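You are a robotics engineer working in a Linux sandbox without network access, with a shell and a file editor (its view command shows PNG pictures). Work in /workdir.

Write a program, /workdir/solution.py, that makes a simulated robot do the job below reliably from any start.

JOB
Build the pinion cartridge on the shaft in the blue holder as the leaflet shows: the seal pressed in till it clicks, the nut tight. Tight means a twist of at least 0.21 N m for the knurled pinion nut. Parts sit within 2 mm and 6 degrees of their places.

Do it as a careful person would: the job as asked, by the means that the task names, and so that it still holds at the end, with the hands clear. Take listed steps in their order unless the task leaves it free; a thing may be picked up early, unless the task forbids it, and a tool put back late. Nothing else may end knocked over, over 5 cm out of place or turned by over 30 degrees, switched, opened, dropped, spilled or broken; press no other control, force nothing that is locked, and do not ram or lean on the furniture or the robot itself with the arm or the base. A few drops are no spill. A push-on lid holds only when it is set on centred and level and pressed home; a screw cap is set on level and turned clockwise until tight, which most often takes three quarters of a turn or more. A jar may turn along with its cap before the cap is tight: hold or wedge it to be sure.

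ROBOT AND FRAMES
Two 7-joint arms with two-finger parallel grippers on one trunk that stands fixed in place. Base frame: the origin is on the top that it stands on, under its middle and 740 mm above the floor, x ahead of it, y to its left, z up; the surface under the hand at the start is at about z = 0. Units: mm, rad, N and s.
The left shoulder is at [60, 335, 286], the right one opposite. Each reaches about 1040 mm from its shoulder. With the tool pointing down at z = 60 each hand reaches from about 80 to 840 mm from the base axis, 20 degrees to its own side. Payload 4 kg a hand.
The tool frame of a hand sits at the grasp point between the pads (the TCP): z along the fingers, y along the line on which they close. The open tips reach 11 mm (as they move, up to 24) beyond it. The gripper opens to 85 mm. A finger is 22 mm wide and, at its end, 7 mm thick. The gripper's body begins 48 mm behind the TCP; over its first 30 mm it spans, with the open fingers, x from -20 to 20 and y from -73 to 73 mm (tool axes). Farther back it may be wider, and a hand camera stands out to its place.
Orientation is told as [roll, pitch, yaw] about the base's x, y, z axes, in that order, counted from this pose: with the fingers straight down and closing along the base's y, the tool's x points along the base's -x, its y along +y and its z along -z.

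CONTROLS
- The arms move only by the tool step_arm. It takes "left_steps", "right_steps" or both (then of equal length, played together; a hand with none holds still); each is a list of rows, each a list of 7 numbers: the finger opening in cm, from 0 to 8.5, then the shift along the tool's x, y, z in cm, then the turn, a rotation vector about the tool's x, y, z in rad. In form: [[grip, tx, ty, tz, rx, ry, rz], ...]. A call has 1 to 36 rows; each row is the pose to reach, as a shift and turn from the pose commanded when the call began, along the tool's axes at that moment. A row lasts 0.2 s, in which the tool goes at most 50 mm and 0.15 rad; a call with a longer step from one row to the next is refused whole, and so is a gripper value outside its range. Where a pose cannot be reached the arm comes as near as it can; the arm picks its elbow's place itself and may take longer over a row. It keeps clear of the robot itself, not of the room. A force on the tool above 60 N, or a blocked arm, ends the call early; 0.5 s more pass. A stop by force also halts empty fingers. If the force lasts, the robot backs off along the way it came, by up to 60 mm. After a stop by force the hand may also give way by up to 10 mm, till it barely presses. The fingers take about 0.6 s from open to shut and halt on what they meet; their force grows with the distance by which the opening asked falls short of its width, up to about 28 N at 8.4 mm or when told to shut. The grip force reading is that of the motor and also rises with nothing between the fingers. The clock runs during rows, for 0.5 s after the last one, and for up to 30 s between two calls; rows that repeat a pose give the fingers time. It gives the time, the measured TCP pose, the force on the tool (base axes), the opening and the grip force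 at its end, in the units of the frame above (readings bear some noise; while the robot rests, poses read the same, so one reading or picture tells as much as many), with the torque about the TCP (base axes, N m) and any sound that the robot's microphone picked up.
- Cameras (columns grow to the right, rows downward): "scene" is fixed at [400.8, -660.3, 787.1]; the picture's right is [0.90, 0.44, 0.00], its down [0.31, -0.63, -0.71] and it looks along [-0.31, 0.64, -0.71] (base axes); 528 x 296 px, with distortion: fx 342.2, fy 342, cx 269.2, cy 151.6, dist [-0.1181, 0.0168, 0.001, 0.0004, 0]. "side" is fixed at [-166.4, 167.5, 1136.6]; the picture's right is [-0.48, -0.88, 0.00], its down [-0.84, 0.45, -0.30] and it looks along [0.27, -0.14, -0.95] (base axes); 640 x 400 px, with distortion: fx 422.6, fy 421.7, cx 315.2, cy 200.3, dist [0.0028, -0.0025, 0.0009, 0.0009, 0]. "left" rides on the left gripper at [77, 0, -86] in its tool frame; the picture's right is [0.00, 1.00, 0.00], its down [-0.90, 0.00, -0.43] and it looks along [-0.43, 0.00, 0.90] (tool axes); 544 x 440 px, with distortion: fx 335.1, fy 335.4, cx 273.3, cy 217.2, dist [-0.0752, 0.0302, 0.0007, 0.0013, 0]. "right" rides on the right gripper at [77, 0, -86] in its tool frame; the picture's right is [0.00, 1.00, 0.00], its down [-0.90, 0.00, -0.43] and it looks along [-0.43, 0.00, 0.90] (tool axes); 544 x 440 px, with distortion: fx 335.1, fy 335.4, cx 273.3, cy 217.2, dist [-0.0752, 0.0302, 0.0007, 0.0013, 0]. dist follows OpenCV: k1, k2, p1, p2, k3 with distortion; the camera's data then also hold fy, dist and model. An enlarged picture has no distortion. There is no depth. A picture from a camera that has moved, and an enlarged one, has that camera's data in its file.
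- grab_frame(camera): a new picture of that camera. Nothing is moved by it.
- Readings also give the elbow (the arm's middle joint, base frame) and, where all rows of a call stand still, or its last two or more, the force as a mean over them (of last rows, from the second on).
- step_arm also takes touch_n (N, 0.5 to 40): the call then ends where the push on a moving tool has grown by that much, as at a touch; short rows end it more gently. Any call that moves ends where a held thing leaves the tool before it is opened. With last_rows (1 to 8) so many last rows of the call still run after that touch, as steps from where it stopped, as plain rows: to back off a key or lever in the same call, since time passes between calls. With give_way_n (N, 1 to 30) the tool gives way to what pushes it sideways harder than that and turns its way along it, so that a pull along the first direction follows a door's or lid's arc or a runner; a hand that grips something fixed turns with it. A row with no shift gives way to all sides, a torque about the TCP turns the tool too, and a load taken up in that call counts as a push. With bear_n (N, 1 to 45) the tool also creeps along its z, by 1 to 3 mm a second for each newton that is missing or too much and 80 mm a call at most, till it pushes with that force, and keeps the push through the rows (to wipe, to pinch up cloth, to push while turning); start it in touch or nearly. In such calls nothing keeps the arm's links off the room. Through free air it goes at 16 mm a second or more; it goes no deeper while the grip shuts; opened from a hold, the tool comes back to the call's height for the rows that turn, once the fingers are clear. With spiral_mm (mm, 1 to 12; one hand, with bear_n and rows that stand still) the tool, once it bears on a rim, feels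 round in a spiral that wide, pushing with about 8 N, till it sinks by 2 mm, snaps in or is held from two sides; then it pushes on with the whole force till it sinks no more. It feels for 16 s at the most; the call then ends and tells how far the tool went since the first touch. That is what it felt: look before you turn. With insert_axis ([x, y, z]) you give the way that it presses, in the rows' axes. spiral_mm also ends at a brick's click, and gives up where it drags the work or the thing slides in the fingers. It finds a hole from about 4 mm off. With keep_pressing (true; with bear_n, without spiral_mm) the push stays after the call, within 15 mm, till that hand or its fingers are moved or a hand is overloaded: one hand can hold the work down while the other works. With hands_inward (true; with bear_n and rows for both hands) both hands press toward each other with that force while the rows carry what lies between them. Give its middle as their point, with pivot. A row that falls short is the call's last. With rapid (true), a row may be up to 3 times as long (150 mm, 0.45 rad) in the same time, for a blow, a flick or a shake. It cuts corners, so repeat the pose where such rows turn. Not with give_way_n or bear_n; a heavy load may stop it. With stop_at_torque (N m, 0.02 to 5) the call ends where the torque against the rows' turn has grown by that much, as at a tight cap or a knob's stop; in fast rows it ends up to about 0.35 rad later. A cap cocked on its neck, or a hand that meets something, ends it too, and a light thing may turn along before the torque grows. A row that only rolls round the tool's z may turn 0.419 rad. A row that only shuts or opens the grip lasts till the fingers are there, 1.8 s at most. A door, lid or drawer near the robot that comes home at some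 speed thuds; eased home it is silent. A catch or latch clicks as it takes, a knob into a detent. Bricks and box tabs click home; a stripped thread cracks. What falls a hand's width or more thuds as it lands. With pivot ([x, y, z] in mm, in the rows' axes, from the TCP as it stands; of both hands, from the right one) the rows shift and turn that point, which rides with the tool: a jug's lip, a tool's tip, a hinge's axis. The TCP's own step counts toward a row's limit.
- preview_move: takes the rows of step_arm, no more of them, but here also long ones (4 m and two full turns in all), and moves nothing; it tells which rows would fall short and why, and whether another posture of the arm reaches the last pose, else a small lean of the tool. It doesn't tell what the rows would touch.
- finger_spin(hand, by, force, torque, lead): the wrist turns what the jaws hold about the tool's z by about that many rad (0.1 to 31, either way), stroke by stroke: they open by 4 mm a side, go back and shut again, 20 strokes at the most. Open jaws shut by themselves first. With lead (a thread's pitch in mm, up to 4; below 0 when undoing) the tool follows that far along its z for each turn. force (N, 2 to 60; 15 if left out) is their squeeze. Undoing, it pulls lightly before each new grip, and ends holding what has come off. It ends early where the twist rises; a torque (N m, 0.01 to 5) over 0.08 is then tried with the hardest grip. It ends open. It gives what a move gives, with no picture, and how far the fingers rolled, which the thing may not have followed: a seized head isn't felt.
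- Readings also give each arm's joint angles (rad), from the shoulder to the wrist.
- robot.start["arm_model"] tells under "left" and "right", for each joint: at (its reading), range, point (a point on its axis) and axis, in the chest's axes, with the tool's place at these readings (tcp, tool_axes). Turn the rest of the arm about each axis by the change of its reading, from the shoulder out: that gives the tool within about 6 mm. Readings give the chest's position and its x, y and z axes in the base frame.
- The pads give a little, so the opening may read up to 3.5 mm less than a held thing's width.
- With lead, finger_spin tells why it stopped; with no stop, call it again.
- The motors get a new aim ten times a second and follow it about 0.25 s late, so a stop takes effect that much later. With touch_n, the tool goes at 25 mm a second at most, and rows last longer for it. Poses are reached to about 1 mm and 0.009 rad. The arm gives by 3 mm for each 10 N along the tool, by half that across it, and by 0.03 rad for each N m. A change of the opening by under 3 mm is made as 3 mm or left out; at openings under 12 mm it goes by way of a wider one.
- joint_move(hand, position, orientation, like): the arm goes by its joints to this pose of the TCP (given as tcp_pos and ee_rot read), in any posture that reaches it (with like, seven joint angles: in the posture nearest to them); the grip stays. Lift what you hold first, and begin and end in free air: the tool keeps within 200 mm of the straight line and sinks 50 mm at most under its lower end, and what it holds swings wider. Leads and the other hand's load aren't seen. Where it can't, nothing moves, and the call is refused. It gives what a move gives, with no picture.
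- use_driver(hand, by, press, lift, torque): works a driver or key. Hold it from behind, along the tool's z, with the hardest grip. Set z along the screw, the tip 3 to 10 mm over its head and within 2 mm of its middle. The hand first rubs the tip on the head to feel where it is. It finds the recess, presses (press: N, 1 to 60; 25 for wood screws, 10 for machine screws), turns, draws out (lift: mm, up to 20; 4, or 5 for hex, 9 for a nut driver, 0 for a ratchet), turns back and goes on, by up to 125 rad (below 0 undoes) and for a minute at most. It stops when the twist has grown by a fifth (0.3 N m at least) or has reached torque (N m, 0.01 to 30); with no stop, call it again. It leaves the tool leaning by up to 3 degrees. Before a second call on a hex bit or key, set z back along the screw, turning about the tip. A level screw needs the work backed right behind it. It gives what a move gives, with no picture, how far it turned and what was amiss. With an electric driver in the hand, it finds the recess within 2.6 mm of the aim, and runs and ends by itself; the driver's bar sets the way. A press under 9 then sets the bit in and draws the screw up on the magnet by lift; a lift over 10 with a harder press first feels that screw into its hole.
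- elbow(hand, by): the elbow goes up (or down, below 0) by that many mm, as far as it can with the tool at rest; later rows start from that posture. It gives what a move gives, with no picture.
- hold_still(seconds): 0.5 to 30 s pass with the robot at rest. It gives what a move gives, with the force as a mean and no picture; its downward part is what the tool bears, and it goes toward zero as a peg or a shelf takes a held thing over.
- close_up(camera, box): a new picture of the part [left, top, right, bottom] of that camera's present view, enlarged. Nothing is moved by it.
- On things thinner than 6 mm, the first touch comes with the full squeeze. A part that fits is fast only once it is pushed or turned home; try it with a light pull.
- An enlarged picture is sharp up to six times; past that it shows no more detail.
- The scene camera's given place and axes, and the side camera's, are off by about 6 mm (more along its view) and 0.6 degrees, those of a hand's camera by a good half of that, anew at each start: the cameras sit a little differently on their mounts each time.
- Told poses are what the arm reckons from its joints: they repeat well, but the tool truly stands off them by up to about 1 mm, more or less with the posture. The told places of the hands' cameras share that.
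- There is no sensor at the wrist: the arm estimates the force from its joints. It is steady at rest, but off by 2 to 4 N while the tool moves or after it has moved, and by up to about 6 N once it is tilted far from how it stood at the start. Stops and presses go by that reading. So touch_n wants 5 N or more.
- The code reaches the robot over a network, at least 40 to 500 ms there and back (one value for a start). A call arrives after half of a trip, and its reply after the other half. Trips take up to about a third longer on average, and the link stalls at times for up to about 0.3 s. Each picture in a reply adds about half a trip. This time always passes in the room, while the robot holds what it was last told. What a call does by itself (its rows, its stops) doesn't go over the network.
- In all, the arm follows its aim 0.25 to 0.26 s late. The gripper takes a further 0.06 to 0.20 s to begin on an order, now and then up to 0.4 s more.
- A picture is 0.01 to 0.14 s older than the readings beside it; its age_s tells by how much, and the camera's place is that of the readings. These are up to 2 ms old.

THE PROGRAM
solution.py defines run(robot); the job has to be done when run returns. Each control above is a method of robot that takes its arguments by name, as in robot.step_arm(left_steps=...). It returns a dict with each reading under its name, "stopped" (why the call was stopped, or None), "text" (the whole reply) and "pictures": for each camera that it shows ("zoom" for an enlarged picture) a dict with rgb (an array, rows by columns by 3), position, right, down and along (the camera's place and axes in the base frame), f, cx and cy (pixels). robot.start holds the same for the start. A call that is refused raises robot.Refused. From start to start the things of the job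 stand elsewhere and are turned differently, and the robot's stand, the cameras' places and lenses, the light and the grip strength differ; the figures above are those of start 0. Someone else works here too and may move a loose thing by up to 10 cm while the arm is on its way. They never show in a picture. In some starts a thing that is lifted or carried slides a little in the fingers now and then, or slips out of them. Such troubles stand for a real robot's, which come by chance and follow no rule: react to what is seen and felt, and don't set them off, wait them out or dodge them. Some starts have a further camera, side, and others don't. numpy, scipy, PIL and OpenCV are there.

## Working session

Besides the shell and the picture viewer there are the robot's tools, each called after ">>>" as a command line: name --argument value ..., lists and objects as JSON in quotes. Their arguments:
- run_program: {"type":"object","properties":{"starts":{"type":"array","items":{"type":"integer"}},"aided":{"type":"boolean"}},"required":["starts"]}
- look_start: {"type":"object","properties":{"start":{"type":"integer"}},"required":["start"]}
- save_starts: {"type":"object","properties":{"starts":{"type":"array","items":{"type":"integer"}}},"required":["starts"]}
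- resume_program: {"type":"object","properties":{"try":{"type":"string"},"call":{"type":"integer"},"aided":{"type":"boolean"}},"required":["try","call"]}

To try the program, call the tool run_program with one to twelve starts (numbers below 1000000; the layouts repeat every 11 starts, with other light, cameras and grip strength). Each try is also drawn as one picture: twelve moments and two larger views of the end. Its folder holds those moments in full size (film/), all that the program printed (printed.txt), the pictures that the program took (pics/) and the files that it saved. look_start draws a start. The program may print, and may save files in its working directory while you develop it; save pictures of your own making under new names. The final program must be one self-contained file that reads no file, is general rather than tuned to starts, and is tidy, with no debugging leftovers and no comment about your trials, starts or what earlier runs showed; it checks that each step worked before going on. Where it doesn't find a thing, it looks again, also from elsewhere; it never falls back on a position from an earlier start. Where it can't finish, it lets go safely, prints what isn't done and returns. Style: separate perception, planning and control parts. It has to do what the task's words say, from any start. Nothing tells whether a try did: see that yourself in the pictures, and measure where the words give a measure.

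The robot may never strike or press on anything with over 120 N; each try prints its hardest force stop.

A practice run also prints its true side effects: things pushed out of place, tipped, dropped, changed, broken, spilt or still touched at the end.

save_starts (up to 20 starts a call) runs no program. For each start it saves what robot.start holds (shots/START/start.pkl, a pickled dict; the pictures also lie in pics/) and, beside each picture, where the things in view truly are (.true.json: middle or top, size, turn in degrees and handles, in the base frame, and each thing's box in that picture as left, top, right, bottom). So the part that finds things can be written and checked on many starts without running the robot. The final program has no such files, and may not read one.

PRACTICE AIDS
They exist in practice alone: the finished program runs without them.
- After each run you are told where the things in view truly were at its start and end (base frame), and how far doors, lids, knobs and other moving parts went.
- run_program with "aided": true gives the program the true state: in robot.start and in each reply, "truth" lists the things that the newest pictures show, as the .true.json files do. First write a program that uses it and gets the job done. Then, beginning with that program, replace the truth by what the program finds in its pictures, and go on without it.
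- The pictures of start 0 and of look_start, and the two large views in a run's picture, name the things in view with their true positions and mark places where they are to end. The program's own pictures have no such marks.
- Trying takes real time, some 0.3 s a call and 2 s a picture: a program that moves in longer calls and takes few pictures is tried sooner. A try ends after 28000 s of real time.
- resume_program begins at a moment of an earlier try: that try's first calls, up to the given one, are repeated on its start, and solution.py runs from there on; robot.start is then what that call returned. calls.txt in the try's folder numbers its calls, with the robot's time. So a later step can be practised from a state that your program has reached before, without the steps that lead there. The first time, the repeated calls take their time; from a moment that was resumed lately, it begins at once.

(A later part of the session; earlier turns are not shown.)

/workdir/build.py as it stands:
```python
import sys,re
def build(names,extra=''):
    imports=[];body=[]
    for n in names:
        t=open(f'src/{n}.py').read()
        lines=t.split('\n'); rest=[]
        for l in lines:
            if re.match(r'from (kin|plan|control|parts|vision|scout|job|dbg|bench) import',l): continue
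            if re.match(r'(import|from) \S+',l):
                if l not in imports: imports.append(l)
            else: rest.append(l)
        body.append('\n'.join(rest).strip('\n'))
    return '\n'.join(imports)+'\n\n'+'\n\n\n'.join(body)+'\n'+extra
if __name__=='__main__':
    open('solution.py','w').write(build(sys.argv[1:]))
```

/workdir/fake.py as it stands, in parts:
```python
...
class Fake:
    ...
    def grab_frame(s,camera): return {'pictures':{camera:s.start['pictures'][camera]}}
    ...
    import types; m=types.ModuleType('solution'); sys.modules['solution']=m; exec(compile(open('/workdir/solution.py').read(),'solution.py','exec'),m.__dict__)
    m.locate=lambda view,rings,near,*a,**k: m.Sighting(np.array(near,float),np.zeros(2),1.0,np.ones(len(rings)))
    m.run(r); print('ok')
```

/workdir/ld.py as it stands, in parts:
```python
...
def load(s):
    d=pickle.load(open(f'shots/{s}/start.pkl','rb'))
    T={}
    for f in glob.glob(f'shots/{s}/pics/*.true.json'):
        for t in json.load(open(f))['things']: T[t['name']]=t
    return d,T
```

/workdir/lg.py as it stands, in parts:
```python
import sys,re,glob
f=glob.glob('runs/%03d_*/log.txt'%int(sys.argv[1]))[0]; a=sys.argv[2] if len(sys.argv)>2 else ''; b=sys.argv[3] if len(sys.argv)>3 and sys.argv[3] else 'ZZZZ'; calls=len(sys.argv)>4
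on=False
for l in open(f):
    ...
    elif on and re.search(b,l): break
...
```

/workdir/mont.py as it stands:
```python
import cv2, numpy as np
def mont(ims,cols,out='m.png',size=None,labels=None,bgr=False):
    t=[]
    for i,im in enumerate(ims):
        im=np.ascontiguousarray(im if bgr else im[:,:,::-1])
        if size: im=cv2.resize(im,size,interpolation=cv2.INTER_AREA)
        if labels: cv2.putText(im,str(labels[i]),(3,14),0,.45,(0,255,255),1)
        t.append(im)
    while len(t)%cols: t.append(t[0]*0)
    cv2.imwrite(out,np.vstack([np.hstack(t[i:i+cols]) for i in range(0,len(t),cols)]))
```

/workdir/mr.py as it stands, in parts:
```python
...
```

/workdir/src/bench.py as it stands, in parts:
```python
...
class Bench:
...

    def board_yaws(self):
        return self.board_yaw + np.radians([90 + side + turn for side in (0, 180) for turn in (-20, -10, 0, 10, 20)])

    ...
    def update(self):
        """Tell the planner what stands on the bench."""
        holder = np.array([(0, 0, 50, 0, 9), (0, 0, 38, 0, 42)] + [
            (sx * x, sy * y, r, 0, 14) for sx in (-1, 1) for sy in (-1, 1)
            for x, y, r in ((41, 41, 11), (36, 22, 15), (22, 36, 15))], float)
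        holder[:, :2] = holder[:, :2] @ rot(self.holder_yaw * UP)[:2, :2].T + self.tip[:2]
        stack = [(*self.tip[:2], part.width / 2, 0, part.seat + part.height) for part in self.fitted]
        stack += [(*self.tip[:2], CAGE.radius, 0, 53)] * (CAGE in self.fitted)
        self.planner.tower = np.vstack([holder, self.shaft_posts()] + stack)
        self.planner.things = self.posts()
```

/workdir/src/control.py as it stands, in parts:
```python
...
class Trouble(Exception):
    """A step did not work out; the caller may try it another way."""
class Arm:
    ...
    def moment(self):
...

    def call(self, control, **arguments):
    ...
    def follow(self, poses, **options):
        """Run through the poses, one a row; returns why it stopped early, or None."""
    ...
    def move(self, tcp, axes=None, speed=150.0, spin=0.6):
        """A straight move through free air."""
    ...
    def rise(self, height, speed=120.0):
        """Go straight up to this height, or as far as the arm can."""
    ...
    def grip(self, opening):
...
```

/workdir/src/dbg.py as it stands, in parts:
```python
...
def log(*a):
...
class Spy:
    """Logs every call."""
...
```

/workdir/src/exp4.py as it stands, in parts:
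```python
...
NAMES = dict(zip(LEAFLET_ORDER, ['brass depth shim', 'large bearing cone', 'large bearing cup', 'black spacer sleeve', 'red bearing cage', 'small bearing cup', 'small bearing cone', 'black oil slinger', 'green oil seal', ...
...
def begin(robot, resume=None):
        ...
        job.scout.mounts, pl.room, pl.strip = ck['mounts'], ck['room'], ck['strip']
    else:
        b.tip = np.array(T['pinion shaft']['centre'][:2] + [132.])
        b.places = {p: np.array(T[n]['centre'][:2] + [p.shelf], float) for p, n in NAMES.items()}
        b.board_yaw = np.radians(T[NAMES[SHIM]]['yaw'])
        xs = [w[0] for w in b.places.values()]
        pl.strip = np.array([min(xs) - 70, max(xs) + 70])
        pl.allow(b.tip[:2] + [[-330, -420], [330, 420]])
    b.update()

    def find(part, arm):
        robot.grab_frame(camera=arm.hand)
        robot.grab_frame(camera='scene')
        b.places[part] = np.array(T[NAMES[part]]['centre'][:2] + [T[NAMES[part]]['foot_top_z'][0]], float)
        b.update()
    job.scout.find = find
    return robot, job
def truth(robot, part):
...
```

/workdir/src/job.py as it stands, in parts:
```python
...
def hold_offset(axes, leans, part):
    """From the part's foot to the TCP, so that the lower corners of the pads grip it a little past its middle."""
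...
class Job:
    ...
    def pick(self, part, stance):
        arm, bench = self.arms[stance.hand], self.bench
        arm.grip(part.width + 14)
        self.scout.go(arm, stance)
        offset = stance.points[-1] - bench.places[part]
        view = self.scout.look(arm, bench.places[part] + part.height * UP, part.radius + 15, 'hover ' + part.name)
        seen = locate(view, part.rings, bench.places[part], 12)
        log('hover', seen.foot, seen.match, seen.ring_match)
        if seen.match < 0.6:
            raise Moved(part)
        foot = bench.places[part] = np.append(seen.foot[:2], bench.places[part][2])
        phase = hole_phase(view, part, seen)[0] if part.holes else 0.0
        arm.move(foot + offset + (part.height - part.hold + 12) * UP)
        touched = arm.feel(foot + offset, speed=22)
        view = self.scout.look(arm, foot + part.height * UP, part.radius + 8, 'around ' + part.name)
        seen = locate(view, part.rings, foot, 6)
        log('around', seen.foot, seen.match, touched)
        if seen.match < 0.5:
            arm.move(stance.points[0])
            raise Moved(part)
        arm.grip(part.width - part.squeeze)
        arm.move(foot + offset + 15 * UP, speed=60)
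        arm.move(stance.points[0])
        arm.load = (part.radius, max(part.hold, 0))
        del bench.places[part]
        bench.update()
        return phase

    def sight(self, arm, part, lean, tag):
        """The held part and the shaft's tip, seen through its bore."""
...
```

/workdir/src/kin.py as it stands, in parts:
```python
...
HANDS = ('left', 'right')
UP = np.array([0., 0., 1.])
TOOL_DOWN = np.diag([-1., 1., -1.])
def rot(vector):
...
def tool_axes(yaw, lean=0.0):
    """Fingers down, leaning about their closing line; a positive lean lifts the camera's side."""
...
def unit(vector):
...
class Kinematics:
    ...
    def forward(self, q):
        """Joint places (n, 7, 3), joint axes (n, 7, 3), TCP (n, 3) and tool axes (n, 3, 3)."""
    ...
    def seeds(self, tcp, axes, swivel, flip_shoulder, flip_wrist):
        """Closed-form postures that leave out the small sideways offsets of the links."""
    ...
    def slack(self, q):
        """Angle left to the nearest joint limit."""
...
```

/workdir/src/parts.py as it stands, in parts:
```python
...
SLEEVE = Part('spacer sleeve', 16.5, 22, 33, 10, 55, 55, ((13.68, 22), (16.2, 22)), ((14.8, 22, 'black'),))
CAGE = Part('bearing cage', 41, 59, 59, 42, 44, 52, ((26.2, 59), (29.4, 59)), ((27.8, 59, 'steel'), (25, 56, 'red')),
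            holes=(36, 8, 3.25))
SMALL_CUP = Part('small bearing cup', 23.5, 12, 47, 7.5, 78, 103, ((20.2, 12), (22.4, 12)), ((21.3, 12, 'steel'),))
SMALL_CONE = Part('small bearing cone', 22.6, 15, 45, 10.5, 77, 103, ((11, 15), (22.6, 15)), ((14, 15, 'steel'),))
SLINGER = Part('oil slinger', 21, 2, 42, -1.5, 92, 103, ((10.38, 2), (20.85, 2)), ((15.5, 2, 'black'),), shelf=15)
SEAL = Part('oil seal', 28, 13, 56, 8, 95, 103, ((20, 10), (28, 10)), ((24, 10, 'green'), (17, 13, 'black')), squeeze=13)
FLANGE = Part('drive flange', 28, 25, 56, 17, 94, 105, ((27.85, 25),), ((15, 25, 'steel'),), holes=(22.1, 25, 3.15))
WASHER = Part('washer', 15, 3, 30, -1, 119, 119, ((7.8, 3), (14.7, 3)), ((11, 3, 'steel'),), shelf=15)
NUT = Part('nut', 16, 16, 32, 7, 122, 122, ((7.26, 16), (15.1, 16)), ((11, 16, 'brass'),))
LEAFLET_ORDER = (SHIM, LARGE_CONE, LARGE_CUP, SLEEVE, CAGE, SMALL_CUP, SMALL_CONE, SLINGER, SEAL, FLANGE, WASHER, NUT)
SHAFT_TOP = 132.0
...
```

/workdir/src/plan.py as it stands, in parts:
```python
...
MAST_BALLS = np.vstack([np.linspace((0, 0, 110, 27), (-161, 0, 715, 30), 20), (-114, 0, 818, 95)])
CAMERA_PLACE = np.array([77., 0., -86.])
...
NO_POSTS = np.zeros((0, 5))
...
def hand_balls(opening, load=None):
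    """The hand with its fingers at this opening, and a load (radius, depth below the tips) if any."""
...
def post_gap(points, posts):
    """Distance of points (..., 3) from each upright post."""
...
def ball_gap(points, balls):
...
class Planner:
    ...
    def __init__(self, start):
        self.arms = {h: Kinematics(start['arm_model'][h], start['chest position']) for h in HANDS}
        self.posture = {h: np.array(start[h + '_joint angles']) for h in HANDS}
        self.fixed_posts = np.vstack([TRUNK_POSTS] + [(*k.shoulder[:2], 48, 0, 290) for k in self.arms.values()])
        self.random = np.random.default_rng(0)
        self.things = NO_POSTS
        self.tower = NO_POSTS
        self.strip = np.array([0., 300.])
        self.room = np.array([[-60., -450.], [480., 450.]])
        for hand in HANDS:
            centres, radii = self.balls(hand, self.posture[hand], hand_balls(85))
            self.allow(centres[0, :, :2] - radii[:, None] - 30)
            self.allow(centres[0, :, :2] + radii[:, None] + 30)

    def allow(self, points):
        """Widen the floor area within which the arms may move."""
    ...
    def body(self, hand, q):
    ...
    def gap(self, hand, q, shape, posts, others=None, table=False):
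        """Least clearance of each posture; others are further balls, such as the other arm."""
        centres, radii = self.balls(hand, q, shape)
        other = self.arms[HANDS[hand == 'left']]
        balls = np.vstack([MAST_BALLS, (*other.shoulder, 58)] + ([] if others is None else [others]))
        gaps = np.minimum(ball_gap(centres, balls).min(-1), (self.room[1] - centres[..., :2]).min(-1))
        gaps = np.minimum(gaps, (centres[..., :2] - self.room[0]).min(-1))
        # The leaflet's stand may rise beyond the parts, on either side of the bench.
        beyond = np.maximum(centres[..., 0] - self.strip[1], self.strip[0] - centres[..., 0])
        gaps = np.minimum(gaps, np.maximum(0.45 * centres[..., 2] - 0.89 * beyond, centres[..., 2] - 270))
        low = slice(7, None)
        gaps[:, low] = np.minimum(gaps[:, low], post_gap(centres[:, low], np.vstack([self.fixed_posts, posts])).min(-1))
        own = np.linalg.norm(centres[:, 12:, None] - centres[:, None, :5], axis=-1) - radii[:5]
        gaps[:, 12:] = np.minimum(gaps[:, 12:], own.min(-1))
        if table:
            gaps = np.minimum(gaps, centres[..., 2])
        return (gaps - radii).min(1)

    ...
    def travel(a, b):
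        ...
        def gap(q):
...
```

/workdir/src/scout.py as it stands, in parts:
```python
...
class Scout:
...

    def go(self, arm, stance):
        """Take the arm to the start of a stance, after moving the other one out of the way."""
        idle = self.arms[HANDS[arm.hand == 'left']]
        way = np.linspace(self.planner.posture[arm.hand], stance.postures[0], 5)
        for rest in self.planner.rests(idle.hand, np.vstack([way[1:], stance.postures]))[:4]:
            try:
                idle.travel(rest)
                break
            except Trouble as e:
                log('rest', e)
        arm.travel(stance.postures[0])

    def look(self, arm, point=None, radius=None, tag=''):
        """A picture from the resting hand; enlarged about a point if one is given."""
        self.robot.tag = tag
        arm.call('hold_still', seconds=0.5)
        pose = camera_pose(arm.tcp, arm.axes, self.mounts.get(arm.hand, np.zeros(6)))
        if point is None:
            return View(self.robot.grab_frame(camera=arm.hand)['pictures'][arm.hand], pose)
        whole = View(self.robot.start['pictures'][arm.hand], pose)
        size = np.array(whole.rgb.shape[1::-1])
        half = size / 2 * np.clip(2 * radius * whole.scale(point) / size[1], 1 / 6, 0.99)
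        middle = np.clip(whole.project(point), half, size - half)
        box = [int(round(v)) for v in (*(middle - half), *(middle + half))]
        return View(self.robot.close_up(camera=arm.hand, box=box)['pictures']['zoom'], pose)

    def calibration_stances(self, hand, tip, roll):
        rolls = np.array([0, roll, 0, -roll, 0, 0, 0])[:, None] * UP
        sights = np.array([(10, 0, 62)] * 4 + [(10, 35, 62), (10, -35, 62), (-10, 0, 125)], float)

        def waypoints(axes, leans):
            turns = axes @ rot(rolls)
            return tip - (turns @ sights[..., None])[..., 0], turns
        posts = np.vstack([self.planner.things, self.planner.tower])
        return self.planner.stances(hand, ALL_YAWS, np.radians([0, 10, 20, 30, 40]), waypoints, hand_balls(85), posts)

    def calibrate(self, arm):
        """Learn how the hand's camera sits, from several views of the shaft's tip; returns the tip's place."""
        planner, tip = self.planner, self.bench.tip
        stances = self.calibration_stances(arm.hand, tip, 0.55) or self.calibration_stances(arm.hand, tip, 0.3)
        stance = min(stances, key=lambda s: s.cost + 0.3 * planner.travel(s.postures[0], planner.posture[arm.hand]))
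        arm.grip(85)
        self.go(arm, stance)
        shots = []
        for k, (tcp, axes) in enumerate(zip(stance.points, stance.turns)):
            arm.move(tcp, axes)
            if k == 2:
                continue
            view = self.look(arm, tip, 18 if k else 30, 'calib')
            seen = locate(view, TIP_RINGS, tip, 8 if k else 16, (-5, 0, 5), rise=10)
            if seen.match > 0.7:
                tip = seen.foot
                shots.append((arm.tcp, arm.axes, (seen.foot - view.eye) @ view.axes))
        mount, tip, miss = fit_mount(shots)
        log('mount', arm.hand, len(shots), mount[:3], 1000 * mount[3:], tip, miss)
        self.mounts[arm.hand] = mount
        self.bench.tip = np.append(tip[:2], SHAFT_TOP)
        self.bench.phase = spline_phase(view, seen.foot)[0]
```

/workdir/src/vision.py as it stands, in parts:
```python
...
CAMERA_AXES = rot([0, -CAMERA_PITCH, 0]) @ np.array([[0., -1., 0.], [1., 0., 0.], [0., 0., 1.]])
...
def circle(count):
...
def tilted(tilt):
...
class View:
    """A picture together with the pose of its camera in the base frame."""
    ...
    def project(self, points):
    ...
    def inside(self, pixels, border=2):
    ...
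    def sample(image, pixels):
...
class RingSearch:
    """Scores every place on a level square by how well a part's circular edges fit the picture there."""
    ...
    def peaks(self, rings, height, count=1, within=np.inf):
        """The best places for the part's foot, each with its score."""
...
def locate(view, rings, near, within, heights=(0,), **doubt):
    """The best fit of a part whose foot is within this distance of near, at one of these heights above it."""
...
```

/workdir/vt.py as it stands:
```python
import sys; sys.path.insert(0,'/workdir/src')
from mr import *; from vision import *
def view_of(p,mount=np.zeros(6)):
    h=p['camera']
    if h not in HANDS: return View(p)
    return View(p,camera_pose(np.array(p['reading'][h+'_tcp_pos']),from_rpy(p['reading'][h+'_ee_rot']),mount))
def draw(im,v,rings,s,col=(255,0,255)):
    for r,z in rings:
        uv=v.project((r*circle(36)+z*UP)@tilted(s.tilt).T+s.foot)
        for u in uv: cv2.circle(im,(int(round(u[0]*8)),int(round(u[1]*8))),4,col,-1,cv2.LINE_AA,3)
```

```bash
cd /workdir && python3 lg.py 23 CHECKPOINT '' c | grep -v "FINE" | tail -52 | sed -E 's/^sight (held \S+ \S+).*tip (\S+).*/      \1 \2/' | paste - - | cut -c1-200; python3 mr.py 23 '^6(29|32|35|38|44|47|5[0-9]|6[0-9]) ' 6 320
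```

```text
      held [0.38,-0.26,-1.69] [0.09,0.1] [181.25,-31.23,132.02]	   594 left  t 823.0 [187.5,-37.6,152.3] [0.005,0.525,-0.744] F [-2.8,3.8,1.0] M [0.21,-0.2,0.01] w 31.8 28.4
      held [0.26,0.06,-1.77] [0.25,0.19] [181.12,-31.26,132.02]	   597 left  t 825.5 [188.1,-38.3,152.3] [0.0,0.518,-0.749] F [-2.3,1.1,0.4] M [0.02,-0.28,-0.02] w 44.0 0.0
   598 left  t 828.3 [188.1,-25.0,152.5] [0.005,0.524,0.756] F [-0.2,-0.2,0.2] M [0.23,0.01,0.14] w 44.0 0.0	   599 left  t 829.6 [187.5,-24.5,152.4] [0.003,0.524,0.754] F [-1.8,1.7,1.5] M [0.26,-0.07
   600 left  t 830.6 [188.3,-24.9,152.6] [0.004,0.522,0.607] F [-1.5,2.9,-0.5] M [-0.08,0.05,0.21] w 31.8 27.7	      held [0.2,0.31,-1.81] [-0.07,0.17] [181.01,-29.67,132.04]
   603 left  t 832.9 [188.9,-26.3,152.3] [0.005,0.52,0.456] F [-3.2,1.9,1.1] M [0.19,-0.05,0.27] w 31.8 27.9	      held [0.25,0.28,-1.79] [-0.06,0.08] [180.96,-29.88,132.02]
   606 left  t 835.1 [189.5,-27.5,152.1] [0.005,0.522,0.305] F [-2.4,2.2,0.7] M [0.19,-0.18,0.28] w 31.8 27.5	      held [0.37,0.14,-1.83] [-0.04,0.25] [181.17,-29.96,132.0]
   609 left  t 837.4 [189.9,-28.6,152.3] [0.004,0.522,0.155] F [-2.4,2.4,1.3] M [0.26,0.05,0.21] w 31.8 28.1	      held [0.29,0.16,-1.84] [-0.03,0.27] [181.24,-29.75,132.02]
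   612 left  t 839.7 [189.8,-30.3,152.2] [0.003,0.522,0.003] F [-3.8,4.6,0.1] M [0.12,0.07,0.33] w 31.8 27.3	      held [0.36,0.17,-1.85] [0.01,0.13] [181.05,-30.09,132.02]
   615 left  t 841.9 [189.8,-31.6,152.2] [0.005,0.523,-0.136] F [-2.8,4.3,0.0] M [0.18,-0.06,0.18] w 31.8 27.6	      held [0.33,0.14,-1.81] [0.05,0.22] [181.13,-30.11,132.02]
   618 left  t 844.2 [189.5,-33.4,152.2] [0.005,0.524,-0.288] F [-3.9,4.1,-0.7] M [-0.06,-0.09,0.17] w 31.8 27.6	      held [0.42,0.1,-1.81] [0.12,0.27] [181.22,-30.59,132.03]
   621 left  t 846.4 [190.2,-35.1,152.1] [0.003,0.524,-0.447] F [-0.8,3.2,0.7] M [-0.16,0.03,-0.01] w 31.1 28.4	      held [-1.47,0.9,-1.83] [0.14,0.2] [180.55,-30.19,132.02]
   624 left  t 848.7 [189.2,-36.7,152.1] [0.007,0.524,-0.59] F [-0.6,4.3,0.6] M [0.01,0.07,0.19] w 30.7 28.1	      held [-0.99,0.82,-1.89] [0.17,0.16] [180.72,-30.67,132.01]
   627 left  t 851.0 [188.1,-37.6,152.1] [0.007,0.522,-0.735] F [0.3,4.0,0.7] M [0.1,0.23,0.27] w 30.7 27.7	      held [-0.8,0.91,-1.91] [0.1,0.05] [180.65,-30.46,132.02]
   630 left  t 853.6 [187.5,-38.9,152.0] [0.005,0.521,-0.749] F [-1.8,1.5,0.6] M [-0.21,-0.04,0.01] w 44.4 0.1	   631 left  t 856.4 [187.8,-25.0,151.3] [-0.002,0.527,0.752] F [-1.8,0.4,1.0] M [0.26,-0
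   632 left  t 857.8 [187.1,-24.4,151.3] [0.002,0.527,0.752] F [-3.7,2.3,1.4] M [0.33,-0.23,0.08] w 31.1 27.9	   633 left  t 858.8 [187.8,-25.5,151.5] [0.001,0.529,0.607] F [-2.7,1.8,1.8] M [0.41,-0.1
      held [0.57,0.58,-1.24] [-0.11,0.19] [180.78,-30.17,132.02]	   636 left  t 861.0 [188.3,-26.3,151.4] [0.003,0.525,0.459] F [-2.0,3.7,0.5] M [0.05,0.05,0.35] w 31.1 27.6
      held [0.62,0.41,-1.28] [-0.08,0.2] [180.69,-29.87,132.02]	   639 left  t 863.3 [188.6,-27.8,151.5] [0.005,0.527,0.316] F [-3.0,2.5,0.5] M [0.21,0.08,0.45] w 31.1 27.4
      held [0.76,0.41,-1.37] [-0.02,0.06] [180.53,-30.14,132.03]	   642 left  t 865.5 [188.9,-28.9,151.1] [0.005,0.531,0.167] F [-4.2,2.9,1.8] M [0.49,-0.1,0.4] w 31.1 27.7
      held [0.79,0.3,-1.27] [-0.02,0.18] [180.45,-30.04,132.0]	   645 left  t 867.8 [188.9,-30.3,151.3] [0.005,0.527,0.017] F [-2.8,4.5,0.7] M [0.33,0.1,0.45] w 31.1 27.9
      held [0.8,0.18,-1.28] [0.01,0.19] [180.5,-30.16,132.01]	   648 left  t 870.1 [188.8,-31.7,151.4] [0.005,0.525,-0.136] F [-2.7,4.8,2.3] M [0.25,-0.03,0.44] w 31.4 28.0
      held [0.8,0.07,-1.32] [0.03,0.12] [180.53,-30.28,132.02]	   651 left  t 872.3 [188.3,-32.9,151.5] [0.005,0.525,-0.279] F [-4.0,3.7,1.8] M [0.39,-0.14,0.41] w 31.4 28.2
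      held [0.68,-0.04,-1.33] [0.04,0.12] [180.21,-30.31,132.03]	   654 left  t 874.6 [189.5,-34.9,151.1] [0.005,0.522,-0.438] F [-2.0,4.9,-1.2] M [0.03,-0.01,0.35] w 31.8 28.1
      held [-1.13,0.68,-1.35] [0.04,0.05] [180.14,-30.24,132.01]	   657 left  t 876.9 [189.0,-36.6,151.0] [0.007,0.518,-0.59] F [-0.8,2.1,0.6] M [0.32,-0.28,0.06] w 31.4 27.9
      held [-1.48,1.21,-1.46] [0.05,0.09] [180.1,-30.21,131.99]	   660 left  t 879.1 [187.9,-37.9,151.2] [0.003,0.524,-0.738] F [1.6,2.3,-1.7] M [0.26,0.28,0.13] w 30.7 27.7
      held [-1.25,1.46,-1.48] [0.09,0.05] [179.9,-30.22,132.0]	   663 left  t 881.6 [187.3,-38.0,151.4] [0.004,0.524,-0.742] F [-0.3,0.7,0.2] M [0.02,0.06,0.04] w 44.4 0.1
   664 left  t 884.4 [187.6,-25.6,151.5] [-0.003,0.525,0.754] F [-1.6,0.2,-0.2] M [0.3,-0.24,0.21] w 44.4 0.1	   665 left  t 885.8 [186.7,-24.4,151.6] [-0.002,0.527,0.752] F [-1.6,1.8,0.8] M [0.32,0.0
```

```bash
cd /workdir && cat > src/exp6.py <<'E'
def run(robot):
    robot, job = begin(robot, '/workdir/runs/023_start0/ck_13.pk')
    robot.n = 665
    part, bench = NUT, job.bench
    arm = job.arms['left']
    arm.grip(44)
    lean = np.radians(30)

    def state(tag):
        log(tag, robot.truth[NAMES[NUT]]['yaw'], robot.truth[NAMES[NUT]]['foot_top_z'], robot.truth['pinion shaft']['yaw'], np.degrees(arm.reading['left_ee_rot'][2]))

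    def turn(angle, **o):
        n = int(np.ceil(abs(angle) / 0.07))
        return arm.follow([(pivot + rot(s * angle * UP) @ (arm.aim - pivot), rot(s * angle * UP) @ arm.aim_axes) for s in np.arange(1, n + 1) / n], **o)
    for k in range(5):
        axes = tool_axes(0.2, lean)
        arm.move(bench.axis + 121 * UP + hold_offset(axes, np.array(lean), part) - 2 * UP, axes)
        view, held, tip = job.sight(arm, part, lean, 'x')
        bench.tip = tip.foot
        arm.move(arm.aim + (bench.axis + hold_offset(arm.axes, np.array(lean), part) - arm.tcp) * [1, 1, 0])
        pivot = bench.axis + (arm.aim - arm.tcp) * [1, 1, 0]
        arm.grip(0)
        arm.call('hold_still', seconds=1)
        m0 = arm.moment[2]
        turn(-0.4)
        arm.call('hold_still', seconds=1)
        m1, f1 = arm.moment[2], arm.force
        job.sight(arm, part, lean, 'x')
        arm.grip(44)
        arm.call('hold_still', seconds=1)
        log('Mz', m0, m1, arm.moment[2], f1 - arm.force)
        state('SHORT')
    arm.rise(190)
    axes = tool_axes(0.2, 0)
    arm.move(bench.axis + 190 * UP, axes)
    arm.move(bench.axis + (121 + 2 + 23.5) * UP, axes)
    for torque in (0.25, 0.35, 0.5, 1.0):
        arm.call('finger_spin', hand='left', by=2.0, force=28, torque=torque, lead=1.5)
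        robot.grab_frame(camera='left')
        state('SPIN %s' % torque)
E
python3 build.py kin parts plan bench control vision dbg scout job exp4 exp6
```

```text
(no output)
```

>>> resume_program --try "runs/023_start0" --call 665 --aided true

```text
start 0: the program ran to its end; ended at 1029 s after 72 calls; force stops 0; side effects: none; picture: runs/024_start0/film.png
truly, at the start (base frame, mm): brass depth shim middle [57.0, 237.0, 16.0], turned -101.0 degrees; large bearing cone middle [201.0, 56.0, 8.0], turned -56.0 degrees; large bearing cup middle [142.0, 145.0, 7.0], turned -68.0 degrees; black spacer sleeve middle [163.0, 240.0, 11.0], turned -126.0 degrees; red bearing cage middle [319.0, 92.0, 30.0], turned -87.0 degrees; small bearing cup middle [164.0, -121.0, 6.0], turned -93.0 degrees; small bearing cone middle [151.0, -262.0, 8.0], turned -102.0 degrees; black oil slinger middle [45.0, 176.0, 16.0], turned -101.0 degrees; splined drive flange middle [255.0, -227.0, 13.0], turned -62.0 degrees; pinion washer middle [33.0, 119.0, 17.0], turned -101.0 degrees; green oil seal middle [90.0, -81.0, 6.0], turned -75.0 degrees; knurled pinion nut middle [158.0, -329.0, 8.0], turned -62.0 degrees; pinion leaflet middle [514.0, -67.0, 133.0], turned -84.0 degrees; pinion shaft middle [180.0, -30.0, 70.0], turned -90.0 degrees; white tray middle [305.0, 585.0, 13.0], turned -90.0 degrees
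truly, at the end (base frame, mm): red bearing cage middle [180.0, -30.0, 73.0], turned -102.0 degrees; splined drive flange middle [180.0, -30.0, 106.0], turned -42.0 degrees; pinion washer middle [180.0, -30.0, 120.0], turned -109.0 degrees; green oil seal middle [180.0, -30.0, 101.0], turned -87.0 degrees; knurled pinion nut middle [180.0, -30.0, 129.0], turned 61.0 degrees; pinion shaft middle [180.0, -30.0, 70.0], turned -99.0 degrees; shim board middle [45.0, 176.0, 8.0], turned -101.0 degrees; pinion leaflet middle [514.0, -67.0, 133.0], turned -84.0 degrees
```

```bash
cd /workdir && grep -E "^Mz|SHORT|SPIN|finger_spin" runs/024_start0/log.txt | cut -c1-600
```

```text
Mz -0.03 0.04 -0.06 [0.0, -1.4, 3.4]
SHORT 62.0 [121.0, 137.0] -99.0 -11.688
Mz 0.07 0.05 0.02 [0.4, -0.8, -0.2]
SHORT 61.0 [121.0, 137.0] -99.0 -11.574
Mz 0.07 0.07 0.14 [-1.0, -0.5, 1.1]
SHORT 61.0 [121.0, 137.0] -99.0 -11.631
Mz 0.19 -0.13 -0.07 [1.9, -1.6, 0.7]
SHORT 61.0 [121.0, 137.0] -99.0 -11.402
Mz 0.08 -0.03 -0.03 [0.2, 2.3, 1.2]
SHORT 61.0 [121.0, 137.0] -99.0 -11.516
   730 finger_spin left {'by': 2.0, 'force': 28, 'torque': 0.25, 'lead': 1.5} t 973.5 [180.6, -30.2, 145.3] [0.006, -0.003, 0.113] F [-1.0, 0.9, 0.6] M [-0.12, -0.12, -0.05] w 48.1 0.0 fingers rolled: 0.017 | strokes: 2 | stopped: the twist at the wrist rose to the torque asked for
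SPIN 0.25 63.0 [121.0, 137.0] -97.0 6.474
   732 finger_spin left {'by': 2.0, 'force': 28, 'torque': 0.35, 'lead': 1.5} t 986.9 [180.5, -30.3, 145.5] [0.0, -0.002, -0.269] F [-1.5, 1.2, -1.7] M [-0.07, -0.2, -0.1] w 48.5 0.0 fingers rolled: 0.297 | strokes: 2 | stopped: the twist at the wrist rose to the torque asked for
SPIN 0.35 61.0 [121.0, 137.0] -99.0 -15.413
   734 finger_spin left {'by': 2.0, 'force': 28, 'torque': 0.5, 'lead': 1.5} t 1004.2 [180.4, -30.8, 145.7] [0.0, -0.007, -1.201] F [0.2, 1.7, -0.2] M [-0.23, 0.11, -0.16] w 46.6 0.0 fingers rolled: 2.007 | strokes: 3
SPIN 0.5 61.0 [121.0, 137.0] -99.0 -68.812
   736 finger_spin left {'by': 2.0, 'force': 28, 'torque': 1.0, 'lead': 1.5} t 1028.6 [180.2, -30.1, 145.4] [-0.002, 0.001, -1.077] F [-1.0, -0.1, 0.0] M [-0.02, -0.09, -0.07] w 46.6 0.2 fingers rolled: 2.007 | strokes: 3
SPIN 1.0 61.0 [121.0, 137.0] -99.0 -61.708
```

```bash
cd /workdir && cat > src/exp6.py <<'E'
def run(robot):
    robot, job = begin(robot, '/workdir/runs/022_start0/ck_12.pk')
    robot.n = 425
    part, bench = NUT, job.bench
    arm = job.arms['left']

    def state(tag):
        robot.grab_frame(camera='left')
        log(tag, [robot.truth[n][k] for n in (NAMES[NUT], 'pinion shaft') for k in ('centre', 'yaw', 'tilt')], robot.truth[NAMES[NUT]]['foot_top_z'])
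    arm.rise(190)
    axes = tool_axes(0.2, np.radians(LEAN))
    at = bench.axis + 139 * UP - 17 * axes[:, 2]
    arm.move(at + 40 * UP, axes)
    arm.move(at)
    for k in range(4):
        arm.call('finger_spin', hand='left', by=31, force=20, torque=0.3, lead=1.5)
        state('SPIN')
LEAN = 7
E
python3 build.py kin parts plan bench control vision dbg scout job exp4 exp6
```

```text
(no output)
```

>>> resume_program --try "runs/022_start0" --call 425 --aided true

```text
start 0: the program ran to its end; ended at 740 s after 11 calls; force stops 0; side effects: none; picture: runs/025_start0/film.png
truly, at the start (base frame, mm): brass depth shim middle [57.0, 237.0, 16.0], turned -101.0 degrees; large bearing cone middle [201.0, 56.0, 8.0], turned -56.0 degrees; large bearing cup middle [142.0, 145.0, 7.0], turned -68.0 degrees; black spacer sleeve middle [163.0, 240.0, 11.0], turned -126.0 degrees; red bearing cage middle [319.0, 92.0, 30.0], turned -87.0 degrees; small bearing cup middle [164.0, -121.0, 6.0], turned -93.0 degrees; small bearing cone middle [151.0, -262.0, 8.0], turned -102.0 degrees; black oil slinger middle [45.0, 176.0, 16.0], turned -101.0 degrees; splined drive flange middle [255.0, -227.0, 13.0], turned -62.0 degrees; pinion washer middle [33.0, 119.0, 17.0], turned -101.0 degrees; green oil seal middle [90.0, -81.0, 6.0], turned -75.0 degrees; knurled pinion nut middle [158.0, -329.0, 8.0], turned -62.0 degrees; pinion leaflet middle [514.0, -67.0, 133.0], turned -84.0 degrees; pinion shaft middle [180.0, -30.0, 70.0], turned -90.0 degrees; white tray middle [305.0, 585.0, 13.0], turned -90.0 degrees
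truly, at the end (base frame, mm): red bearing cage middle [180.0, -30.0, 74.0], turned -93.0 degrees; splined drive flange middle [180.0, -30.0, 107.0], turned -32.0 degrees; pinion washer middle [180.0, -30.0, 121.0], turned -95.0 degrees; green oil seal middle [180.0, -30.0, 102.0], turned -78.0 degrees; knurled pinion nut middle [180.0, -30.0, 130.0], turned 3.0 degrees; pinion shaft middle [180.0, -30.0, 70.0], turned -92.0 degrees; shim board middle [45.0, 176.0, 8.0], turned -101.0 degrees; pinion leaflet middle [514.0, -67.0, 133.0], turned -84.0 degrees
```

```bash
cd /workdir && grep -E "SPIN|finger_spin" runs/025_start0/log.txt | cut -c1-400
```

```text
   429 finger_spin left {'by': 31, 'force': 20, 'torque': 0.3, 'lead': 1.5} t 650.4 [182.7, -30.3, 156.7] [-0.098, -0.072, -2.079] F [0.2, 0.9, 1.4] M [-0.01, 0.16, 0.01] w 47.7 0.0 fingers rolled: 14.835 | strokes: 6
SPIN [[180.0, -30.0, 134.0], 75.0, 0, [180.0, -30.0, 70.0], -91.0, 0] [126.0, 142.0]
   431 finger_spin left {'by': 31, 'force': 20, 'torque': 0.3, 'lead': 1.5} t 710.4 [182.7, -30.1, 158.1] [-0.101, -0.072, -2.084] F [-0.9, 0.7, -1.6] M [-0.1, -0.03, -0.03] w 48.1 0.0 fingers rolled: 12.566 | strokes: 5
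SPIN [[180.0, -30.0, 131.0], 76.0, 0, [180.0, -30.0, 70.0], -92.0, 0] [123.0, 139.0]
   433 finger_spin left {'by': 31, 'force': 20, 'torque': 0.3, 'lead': 1.5} t 737.7 [184.3, -28.6, 164.9] [-0.071, 0.098, -0.445] F [-0.2, 0.5, -0.4] M [0.0, 0.01, -0.01] w 0.0 22.8 fingers rolled: 1.222 | strokes: 2 | stopped: the grip shut on nothing
SPIN [[180.0, -30.0, 130.0], 3.0, 0, [180.0, -30.0, 70.0], -92.0, 0] [122.0, 138.0]
   435 finger_spin left {'by': 31, 'force': 20, 'torque': 0.3, 'lead': 1.5} t 739.9 [184.3, -28.7, 164.9] [-0.071, 0.098, -0.445] F [-0.3, 0.5, -0.4] M [-0.01, 0.0, -0.03] w 0.0 22.8 fingers rolled: 0.0 | strokes: 0 | stopped: the jaws are shut, and hold nothing
SPIN [[180.0, -30.0, 130.0], 3.0, 0, [180.0, -30.0, 70.0], -92.0, 0] [122.0, 138.0]
```

```bash
cd /workdir && python3 - <<'E'
t=open('src/parts.py').read()
t=t.replace("'steel'","'grey'").replace("'black'","'grey'")
t=t.replace("((20.2, 12), (22.4, 12)), ((21.3, 12, 'grey'),)","((20.6, 12), (22.85, 12)), ((21.7, 12, 'grey'),)")
t=t.replace("22.6, 15, 45, 10.5, 77, 103, ((11, 15), (22.6, 15))","22.6, 15.5, 45, 10.5, 77, 103, ((11, 15.7), (22.6, 15.7))")
t=t.replace("-1.5, 92, 103","-1.5, 92.7, 103").replace("((24, 10, 'green'), (17, 13, 'grey'))","((24, 10, 'green'),)").replace("8, 95, 103","8, 95.3, 103")
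t=t.replace("((27.85, 25),)","((10.45, 25), (27.75, 25))").replace("(25, 56, 'red')","(24, 40, 'red')")
open('src/parts.py','w').write(t)
E
cat > t17.py <<'E'
from vt import *; from ld import load; import time
NAMES = dict(zip(LEAFLET_ORDER, ['brass depth shim', 'large bearing cone', 'large bearing cup', 'black spacer sleeve', 'red bearing cage', 'small bearing cup', 'small bearing cone', 'black oil slinger', 'green oil seal', 'splined drive flange', 'pinion washer', 'knurled pinion nut']))
res={p:[] for p in LEAFLET_ORDER}; fal={p:[] for p in LEAFLET_ORDER}
for s in range(22):
    d,T=load(s); T={**load((s+11)%22)[1],**T}
    for h in HANDS:
        v=View(d['pictures'][h]); mid=v.eye-v.axes[:,2]*v.eye[2]/v.axes[2,2]; mid=(mid+v.eye*[1,1,0])/2
        t0=time.time(); rs=RingSearch(v,mid+12*UP,340,1.0)
        allp=np.array([T[n]['centre'] for n in NAMES.values() if n in T],float)
        for p,n in NAMES.items():
            pk=rs.peaks(p.rings,p.shelf,6)
            if n in T:
                c=np.array(T[n]['centre'],float); uv=v.project(c); ang=np.degrees(np.arccos(unit(v.eye-c)[2]))
                if v.inside(uv,25) and uv[1]<250:
                    k=[i for i,(sc,f) in enumerate(pk) if np.hypot(*(f-c)[:2])<10]
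                    res[p].append('%d°:%s'%(ang,'%.2f#%d'%(pk[k[0]][0],k[0]) if k else '-'))
            f=[sc for sc,f in pk if np.hypot(*(allp-f)[:,:2].T).min()>25]; fal[p].append(f[0] if f else 0)
print(time.time()-t0)
for p in res: print(p.name,'false max %.2f med %.2f'%(max(fal[p]),np.median(fal[p])),' '.join(res[p]))
E
python3 t17.py
```

```text
1.6531941890716553
brass shim false max 0.50 med 0.22 24°:0.81#0 24°:0.76#0 13°:0.90#0 30°:0.82#0 22°:0.89#0 28°:0.70#0
large bearing cone false max 0.58 med 0.23 8°:0.70#1 35°:-
large bearing cup false max 0.34 med 0.19 
spacer sleeve false max 0.70 med 0.28 13°:0.75#0 18°:0.71#0
bearing cage false max 0.43 med 0.24 12°:0.90#0 10°:0.95#0
small bearing cup false max 0.48 med 0.27 12°:0.91#0
small bearing cone false max 0.43 med 0.22 
oil slinger false max 0.45 med 0.23 31°:0.74#0 30°:0.77#0 31°:0.77#0 21°:0.68#0 24°:0.68#0 29°:0.77#0 34°:0.71#0
oil seal false max 0.43 med 0.19 6°:0.88#0
drive flange false max 0.50 med 0.22 
washer false max 0.50 med 0.25 24°:0.94#0 28°:0.91#0 17°:0.96#0 16°:0.85#0
nut false max 0.50 med 0.26 23°:0.87#0 27°:0.84#0
```

```bash
cd /workdir && cat >> src/vision.py <<'E'


def tint_of(rgb):
    red, green, blue = np.moveaxis(rgb / (rgb.mean(-1, keepdims=True) + 12), -1, 0)
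    return np.select([(blue - red > 0.45) & (blue - green > 0.2), green - np.maximum(red, blue) > 0.14,
                      red - green > 0.36, np.minimum(red, green) - blue > 0.36],
                     ['blue', 'green', 'red', 'brass'], 'grey')


def has_tints(view, part, sighting):
    """Whether the part's colours show where they should."""
    turn = tilted(sighting.tilt)
    return all((tint_of(view.sample(view.rgb, view.project((radius * circle(36) + z * UP) @ turn.T + sighting.foot)))
                == tint).mean() > 0.35 for radius, z, tint in part.tints)


def find_holder(view):
    """The middle and the turn of the blue square plate, if all of it shows."""
    plan, seen, steps = view.plan(view.eye * [1, 1, 0] + 8 * UP, 500, 1.5, view.rgb)
    blue = cv2.morphologyEx(((tint_of(plan) == 'blue') & seen).astype(np.uint8), cv2.MORPH_OPEN, np.ones((3, 3)))
    blue = cv2.morphologyEx(blue, cv2.MORPH_CLOSE, np.ones((5, 5)))
    for outline in cv2.findContours(blue, cv2.RETR_EXTERNAL, cv2.CHAIN_APPROX_NONE)[0]:
        middle, sides, angle = cv2.minAreaRect(outline)
        filled = cv2.contourArea(cv2.convexHull(outline)) / (np.prod(sides) + 1)
        if np.abs(1.5 * np.array(sides) - HOLDER_SIDE).max() < 11 and filled > 0.8:
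            return view.eye[:2] + steps[0] + 1.5 * np.array(middle), np.radians(angle)
    return None


def candidates(view, parts):
    """Places in a wide picture where one of these parts may lie, the likeliest first."""
    ahead = view.eye - view.axes[:, 2] * (view.eye[2] - 12) / view.axes[2, 2]
    search = RingSearch(view, ahead, 0.9 * view.eye[2], 1.0)
    peaks = [peak for part in parts for peak in search.peaks(part.rings, part.shelf, 3) if peak[0] > 0.42]
    return [foot for _, foot in sorted(peaks, key=lambda peak: -peak[0])]


def recognise(view, near):
    """Which part lies about here in an enlarged picture, and its sighting; None if none does."""
    top = near * [1, 1, 0] + 14 * UP
    fits = []
    for part in LEAFLET_ORDER:
        start = near * [1, 1, 0] + part.shelf * UP
        fit = locate(view, part.rings, start, 12, (0, -part.shelf) if part.shelf else (0,), rise=6)
        if fit.ring_match.min() > 0.35 and -10 < fit.foot[2] < 26 and has_tints(view, part, fit):
            fits.append((fit.match - 0.012 * abs(fit.foot[2] - part.shelf), part, fit))
    fits.sort(key=lambda fit: -fit[0])
    log('recognise', near, [(p.name, round(float(s), 2), round(f.foot[2], 1)) for s, p, f in fits[:2]])
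    return fits[0][1:] if fits and fits[0][0] > 0.6 else None
E
sed -i '/    top = near \* \[1, 1, 0\] + 14 \* UP/d' src/vision.py
echo "HOLDER_SIDE = 100.0" >> src/parts.py
python3 - <<'E'
t=open('/workdir/src/scout.py').read()
t=t.replace('''    def calibration_stances(''','''    def outlooks(self, hand):
        """Random postures from which the hand's camera looks down on the bench, with the camera's poses."""
        planner, kin, count = self.planner, self.planner.arms[hand], 1500
        draw = planner.random.uniform
        tcp = draw((*planner.room[0], 235), (*planner.room[1], 310), (count, 3))
        axes = rot(draw(-np.pi, np.pi, (count, 1)) * UP) @ TOOL_DOWN @ rot(draw(0.15, 0.7, (count, 1)) * [0, 1, 0])
        reach = np.linalg.norm(tcp - kin.hand * axes[:, :, 2] - kin.shoulder, axis=1)
        q = kin.seeds(tcp, axes, *np.zeros((3, count)))[(reach > 250) & (reach < 710)]
        q = q[kin.slack(q) > 0.15]
        q = q[planner.gap(hand, q, hand_balls(85), np.vstack([planner.things, planner.tower])) > 30]
        _, _, tcp, axes = kin.forward(q)
        return q, tcp + axes @ CAMERA_PLACE, axes @ CAMERA_AXES

    def chances(self, eyes, cameras, spots, hand=None):
        """The chance that a thing at each spot is made out from each camera pose; with hand, past the robot too."""
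        rays = spots - eyes[:, None]
        x, y, z = np.moveaxis(rays @ cameras, -1, 0)
        framed = (np.abs(x) < 0.72 * z) & (y > -0.56 * z) & ((y < 0.08 * z) | (y < 0.42 * z) & (np.abs(x) < 0.22 * z))
        chance = framed * np.interp(-unit(rays)[..., 2], np.cos(np.radians([48, 38, 24])), [0, 0.5, 0.92])
        if hand:
            idle = HANDS[hand == 'left']
            bodies = np.vstack([self.planner.body(idle, self.planner.posture[idle]), MAST_BALLS])
            for eye, row in zip(eyes, chance):
                line = eye + np.linspace(0.1, 0.97, 12)[:, None] * (spots[row > 0] - eye)[:, None]
                posts = np.vstack([self.planner.fixed_posts, self.planner.tower])
                row[row > 0] *= np.minimum(post_gap(line, posts).min((1, 2)), ball_gap(line, bodies).min((1, 2))) > 15
        return chance

    def next_outlook(self, spots, weights):
        """Move one of the cameras to where it stands to find the most for the way; returns its arm."""
        planner, options = self.planner, []
        for hand in HANDS:
            q, eyes, cameras = self.outlooks(hand)
            way = 1.5 + planner.travel(q, planner.posture[hand])
            best = np.argsort(-(self.chances(eyes, cameras, spots) @ weights) / way)[:40]
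            gains = self.chances(eyes[best], cameras[best], spots, hand) @ weights / way[best]
            options += [(gain, hand, posture) for gain, posture in zip(gains, q[best])]
        for _, hand, posture in sorted(options, key=lambda option: -option[0])[:10]:
            try:
                self.arms[hand].grip(85)
                self.go(self.arms[hand], posture[None])
                return self.arms[hand]
            except Trouble as e:
                log('outlook', e)
        raise Trouble('no place to look from')

    def scan(self, arm, view, parts):
        """Take a close look at whatever in the view may be one of these parts, and note where they lie."""
        bench, tried = self.bench, []
        for near in candidates(view, parts):
            known = tried + list(bench.places.values())
            if any(np.hypot(*(near - foot)[:2]) < 22 for foot in known) or not bench.may_hold_part(near):
                continue
            tried.append(near)
            found = recognise(self.picture(arm, near + 15 * UP, 48, 'candidate'), near)
            if found and found[0] not in bench.fitted:
                part, seen = found
                bench.note(part, view.eye, seen.foot)
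            if all(part in bench.places for part in parts):
                return

    def search(self, parts, near=None, views=14):
        """Look over the bench till the holder and these parts are found; near is where one was last seen."""
        bench = self.bench
        spots = np.mgrid[-150:520:30, -900:901:30, 10:11].reshape(3, -1).T.astype(float)
        spots = spots[post_gap(spots, self.planner.fixed_posts).min(1) > 15]
        unseen = np.ones(len(spots))
        for count in range(views):
            weights = unseen * bench.likelihood(spots, near)
            wanted = weights > 0.02 * weights.max()
            arm = self.next_outlook(spots[wanted], weights[wanted])
            view = self.look(arm, tag='survey')
            holder = find_holder(view) if bench.tip is None else None
            log('survey', arm.hand, view.eye, holder)
            if holder:
                bench.note_holder(*holder)
            self.scan(arm, view, [part for part in parts if part not in bench.places])
            unseen *= 1 - self.chances(view.eye[None], view.axes[None], spots, arm.hand)[0]
            if bench.tip is not None and all(part in bench.places for part in parts):
                return

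    def calibration_stances(''')
t=t.replace('''    def go(self, arm, stance):
        """Take the arm to the start of a stance, after moving the other one out of the way."""''','''    def go(self, arm, postures):
        """Take the arm to the first of these postures, after moving the other one out of the way of all."""''').replace("stance.postures[0], 5)","postures[0], 5)").replace("np.vstack([way[1:], stance.postures])","np.vstack([way[1:], postures])").replace("        arm.travel(stance.postures[0])\n\n    def look","        arm.travel(postures[0])\n\n    def look").replace("self.go(arm, stance)","self.go(arm, stance.postures)")
t=t.replace('''        self.robot.tag = tag
        arm.call('hold_still', seconds=0.5)
''','''        arm.call('hold_still', seconds=0.5)
        return self.picture(arm, point, radius, tag)

    def picture(self, arm, point=None, radius=None, tag=''):
        self.robot.tag = tag
''')
open('/workdir/src/scout.py','w').write(t)
t=open('/workdir/src/job.py').read().replace("self.scout.go(arm, stance)","self.scout.go(arm, stance.postures)"); open('/workdir/src/job.py','w').write(t)
t=open('/workdir/src/bench.py').read()
t=t.replace('''    def board_yaws(self):''','''    def note_holder(self, middle, yaw):
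        self.tip, self.holder_yaw = np.append(middle, SHAFT_TOP), yaw
        self.planner.allow(middle + [[-330, -420], [330, 420]])
        self.update()

    def note(self, part, eye, foot):
        """Note a part seen from afar: its direction is surer than its height, which is the bench's or its rib's."""
        level = part.shelf if foot[2] > part.shelf / 2 else 0.0
        self.places[part] = eye + (foot - eye) * (eye[2] - level) / (eye[2] - foot[2])
        self.update()

    def may_hold_part(self, point):
        return self.tip is None or 40 < np.hypot(*(point - self.tip)[:2]) < 560

    def likelihood(self, spots, near=None):
        """How likely each spot is to hold what is looked for: in front of the robot, then around the holder."""
        if self.tip is None:
            return np.exp(-(((spots[:, :2] - (160, 0)) / (110, 450)) ** 2).sum(1))
        around = 1 / (1 + (np.abs((spots - self.tip)[:, :2] / (200, 350)) ** 6).sum(1)) ** 2
        return around if near is None else 0.05 * around + 1 / (1 + (np.hypot(*(spots - near)[:, :2].T) / 120) ** 8)

    def board_yaws(self):''')
t=t.replace('''        """Tell the planner what stands on the bench."""
''','''        """Tell the planner what stands on the bench."""
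        self.planner.things = self.posts()
        if self.tip is None:
            return
''').replace("+ stack)\n        self.planner.things = self.posts()\n","+ stack)\n")
open('/workdir/src/bench.py','w').write(t)
E
cat > src/exp7.py <<'E'
def run(robot):
    robot = Spy(robot)
    job = Job(robot)
    job.planner.tower = np.array([(0, 0, 3000, 0, 140.)])
    t0 = time.process_time()
    job.scout.search(LEAFLET_ORDER)
    b, T = job.bench, robot.truth
    log('RESULT', robot.last['time_s'], time.process_time() - t0, 'holder', b.tip, T.get('pinion shaft', {}).get('centre'), 'missing', [p.name for p in LEAFLET_ORDER if p not in b.places], 'errs', [int(np.hypot(*(f[:2] - T[NAMES[p]]['centre'][:2]))) if NAMES[p] in T else -1 for p, f in b.places.items()])
E
python3 - <<'E'
t=open('/workdir/src/scout.py').read()
t=t.replace("posts = np.vstack([self.planner.fixed_posts, self.planner.tower])\n                row","posts = np.vstack([self.planner.fixed_posts, NO_POSTS if self.bench.tip is None else self.planner.tower])\n                row")
open('/workdir/src/scout.py','w').write(t)
E
python3 build.py kin parts plan bench control vision dbg scout job exp4 exp7 && sed -i 's/^    m.locate=/    if len(sys.argv)>2: m.locate=/' fake.py && time timeout 400 python3 fake.py 0 2>&1 | tail -5; grep -v '^  ' /tmp/fake/log.txt | grep -v recog | head -30
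```

```text
ok
survey right [193.19, -25.35, 403.05] None
survey left [201.1, 438.97, 405.98] None
survey right [261.31, -275.39, 371.61] None
survey left [196.65, 153.43, 412.43] None
survey left [217.1, -281.61, 410.67] None
survey left [130.04, -190.38, 373.66] None
survey right [183.79, 291.06, 415.85] None
survey left [264.83, -365.47, 404.25] None
survey left [210.99, -340.79, 388.81] None
outlook no clear way for the right arm
survey right [252.53, 399.35, 420.12] None
survey left [38.43, -208.14, 396.75] None
outlook no clear way for the right arm
survey right [226.43, -381.74, 417.65] None
survey left [293.37, 507.85, 419.91] None
survey left [229.49, 223.09, 406.92] None
RESULT 0.0 34.872 holder None [180.0, -30.0, 70.0] missing ['brass shim', 'large bearing cone', 'large bearing cup', 'spacer sleeve', 'bearing cage', 'small bearing cone', 'oil slinger', 'oil seal', 'drive flange', 'washer', 'nut'] errs [90]
real	0m34.877s
user	0m34.724s
sys	0m0.965s
```

```bash
cd /workdir && python3 - <<'E'
t=open('/workdir/src/plan.py').read()
t=t.replace("            gaps = np.minimum(gaps, centres[..., 2])\n","            gaps = np.minimum(gaps, centres[..., 2] - self.floor)\n").replace("        self.tower = NO_POSTS\n","        self.tower = NO_POSTS\n        self.floor = 140.0\n")
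open('/workdir/src/plan.py','w').write(t)
t=open('/workdir/src/scout.py').read()
t=t.replace("NO_POSTS if self.bench.tip is None else self.planner.tower","self.planner.tower").replace("planner.tower])) > 30]","planner.tower]), table=True) > 30]")
open('/workdir/src/scout.py','w').write(t)
E
sed -i '/job.planner.tower = /d' src/exp7.py; sed -i 's/^    b.update()$/    b.update()\n    pl.floor = 0/' src/exp4.py
python3 build.py kin parts plan bench control vision dbg scout job exp4 exp7
```

```text
(no output)
```

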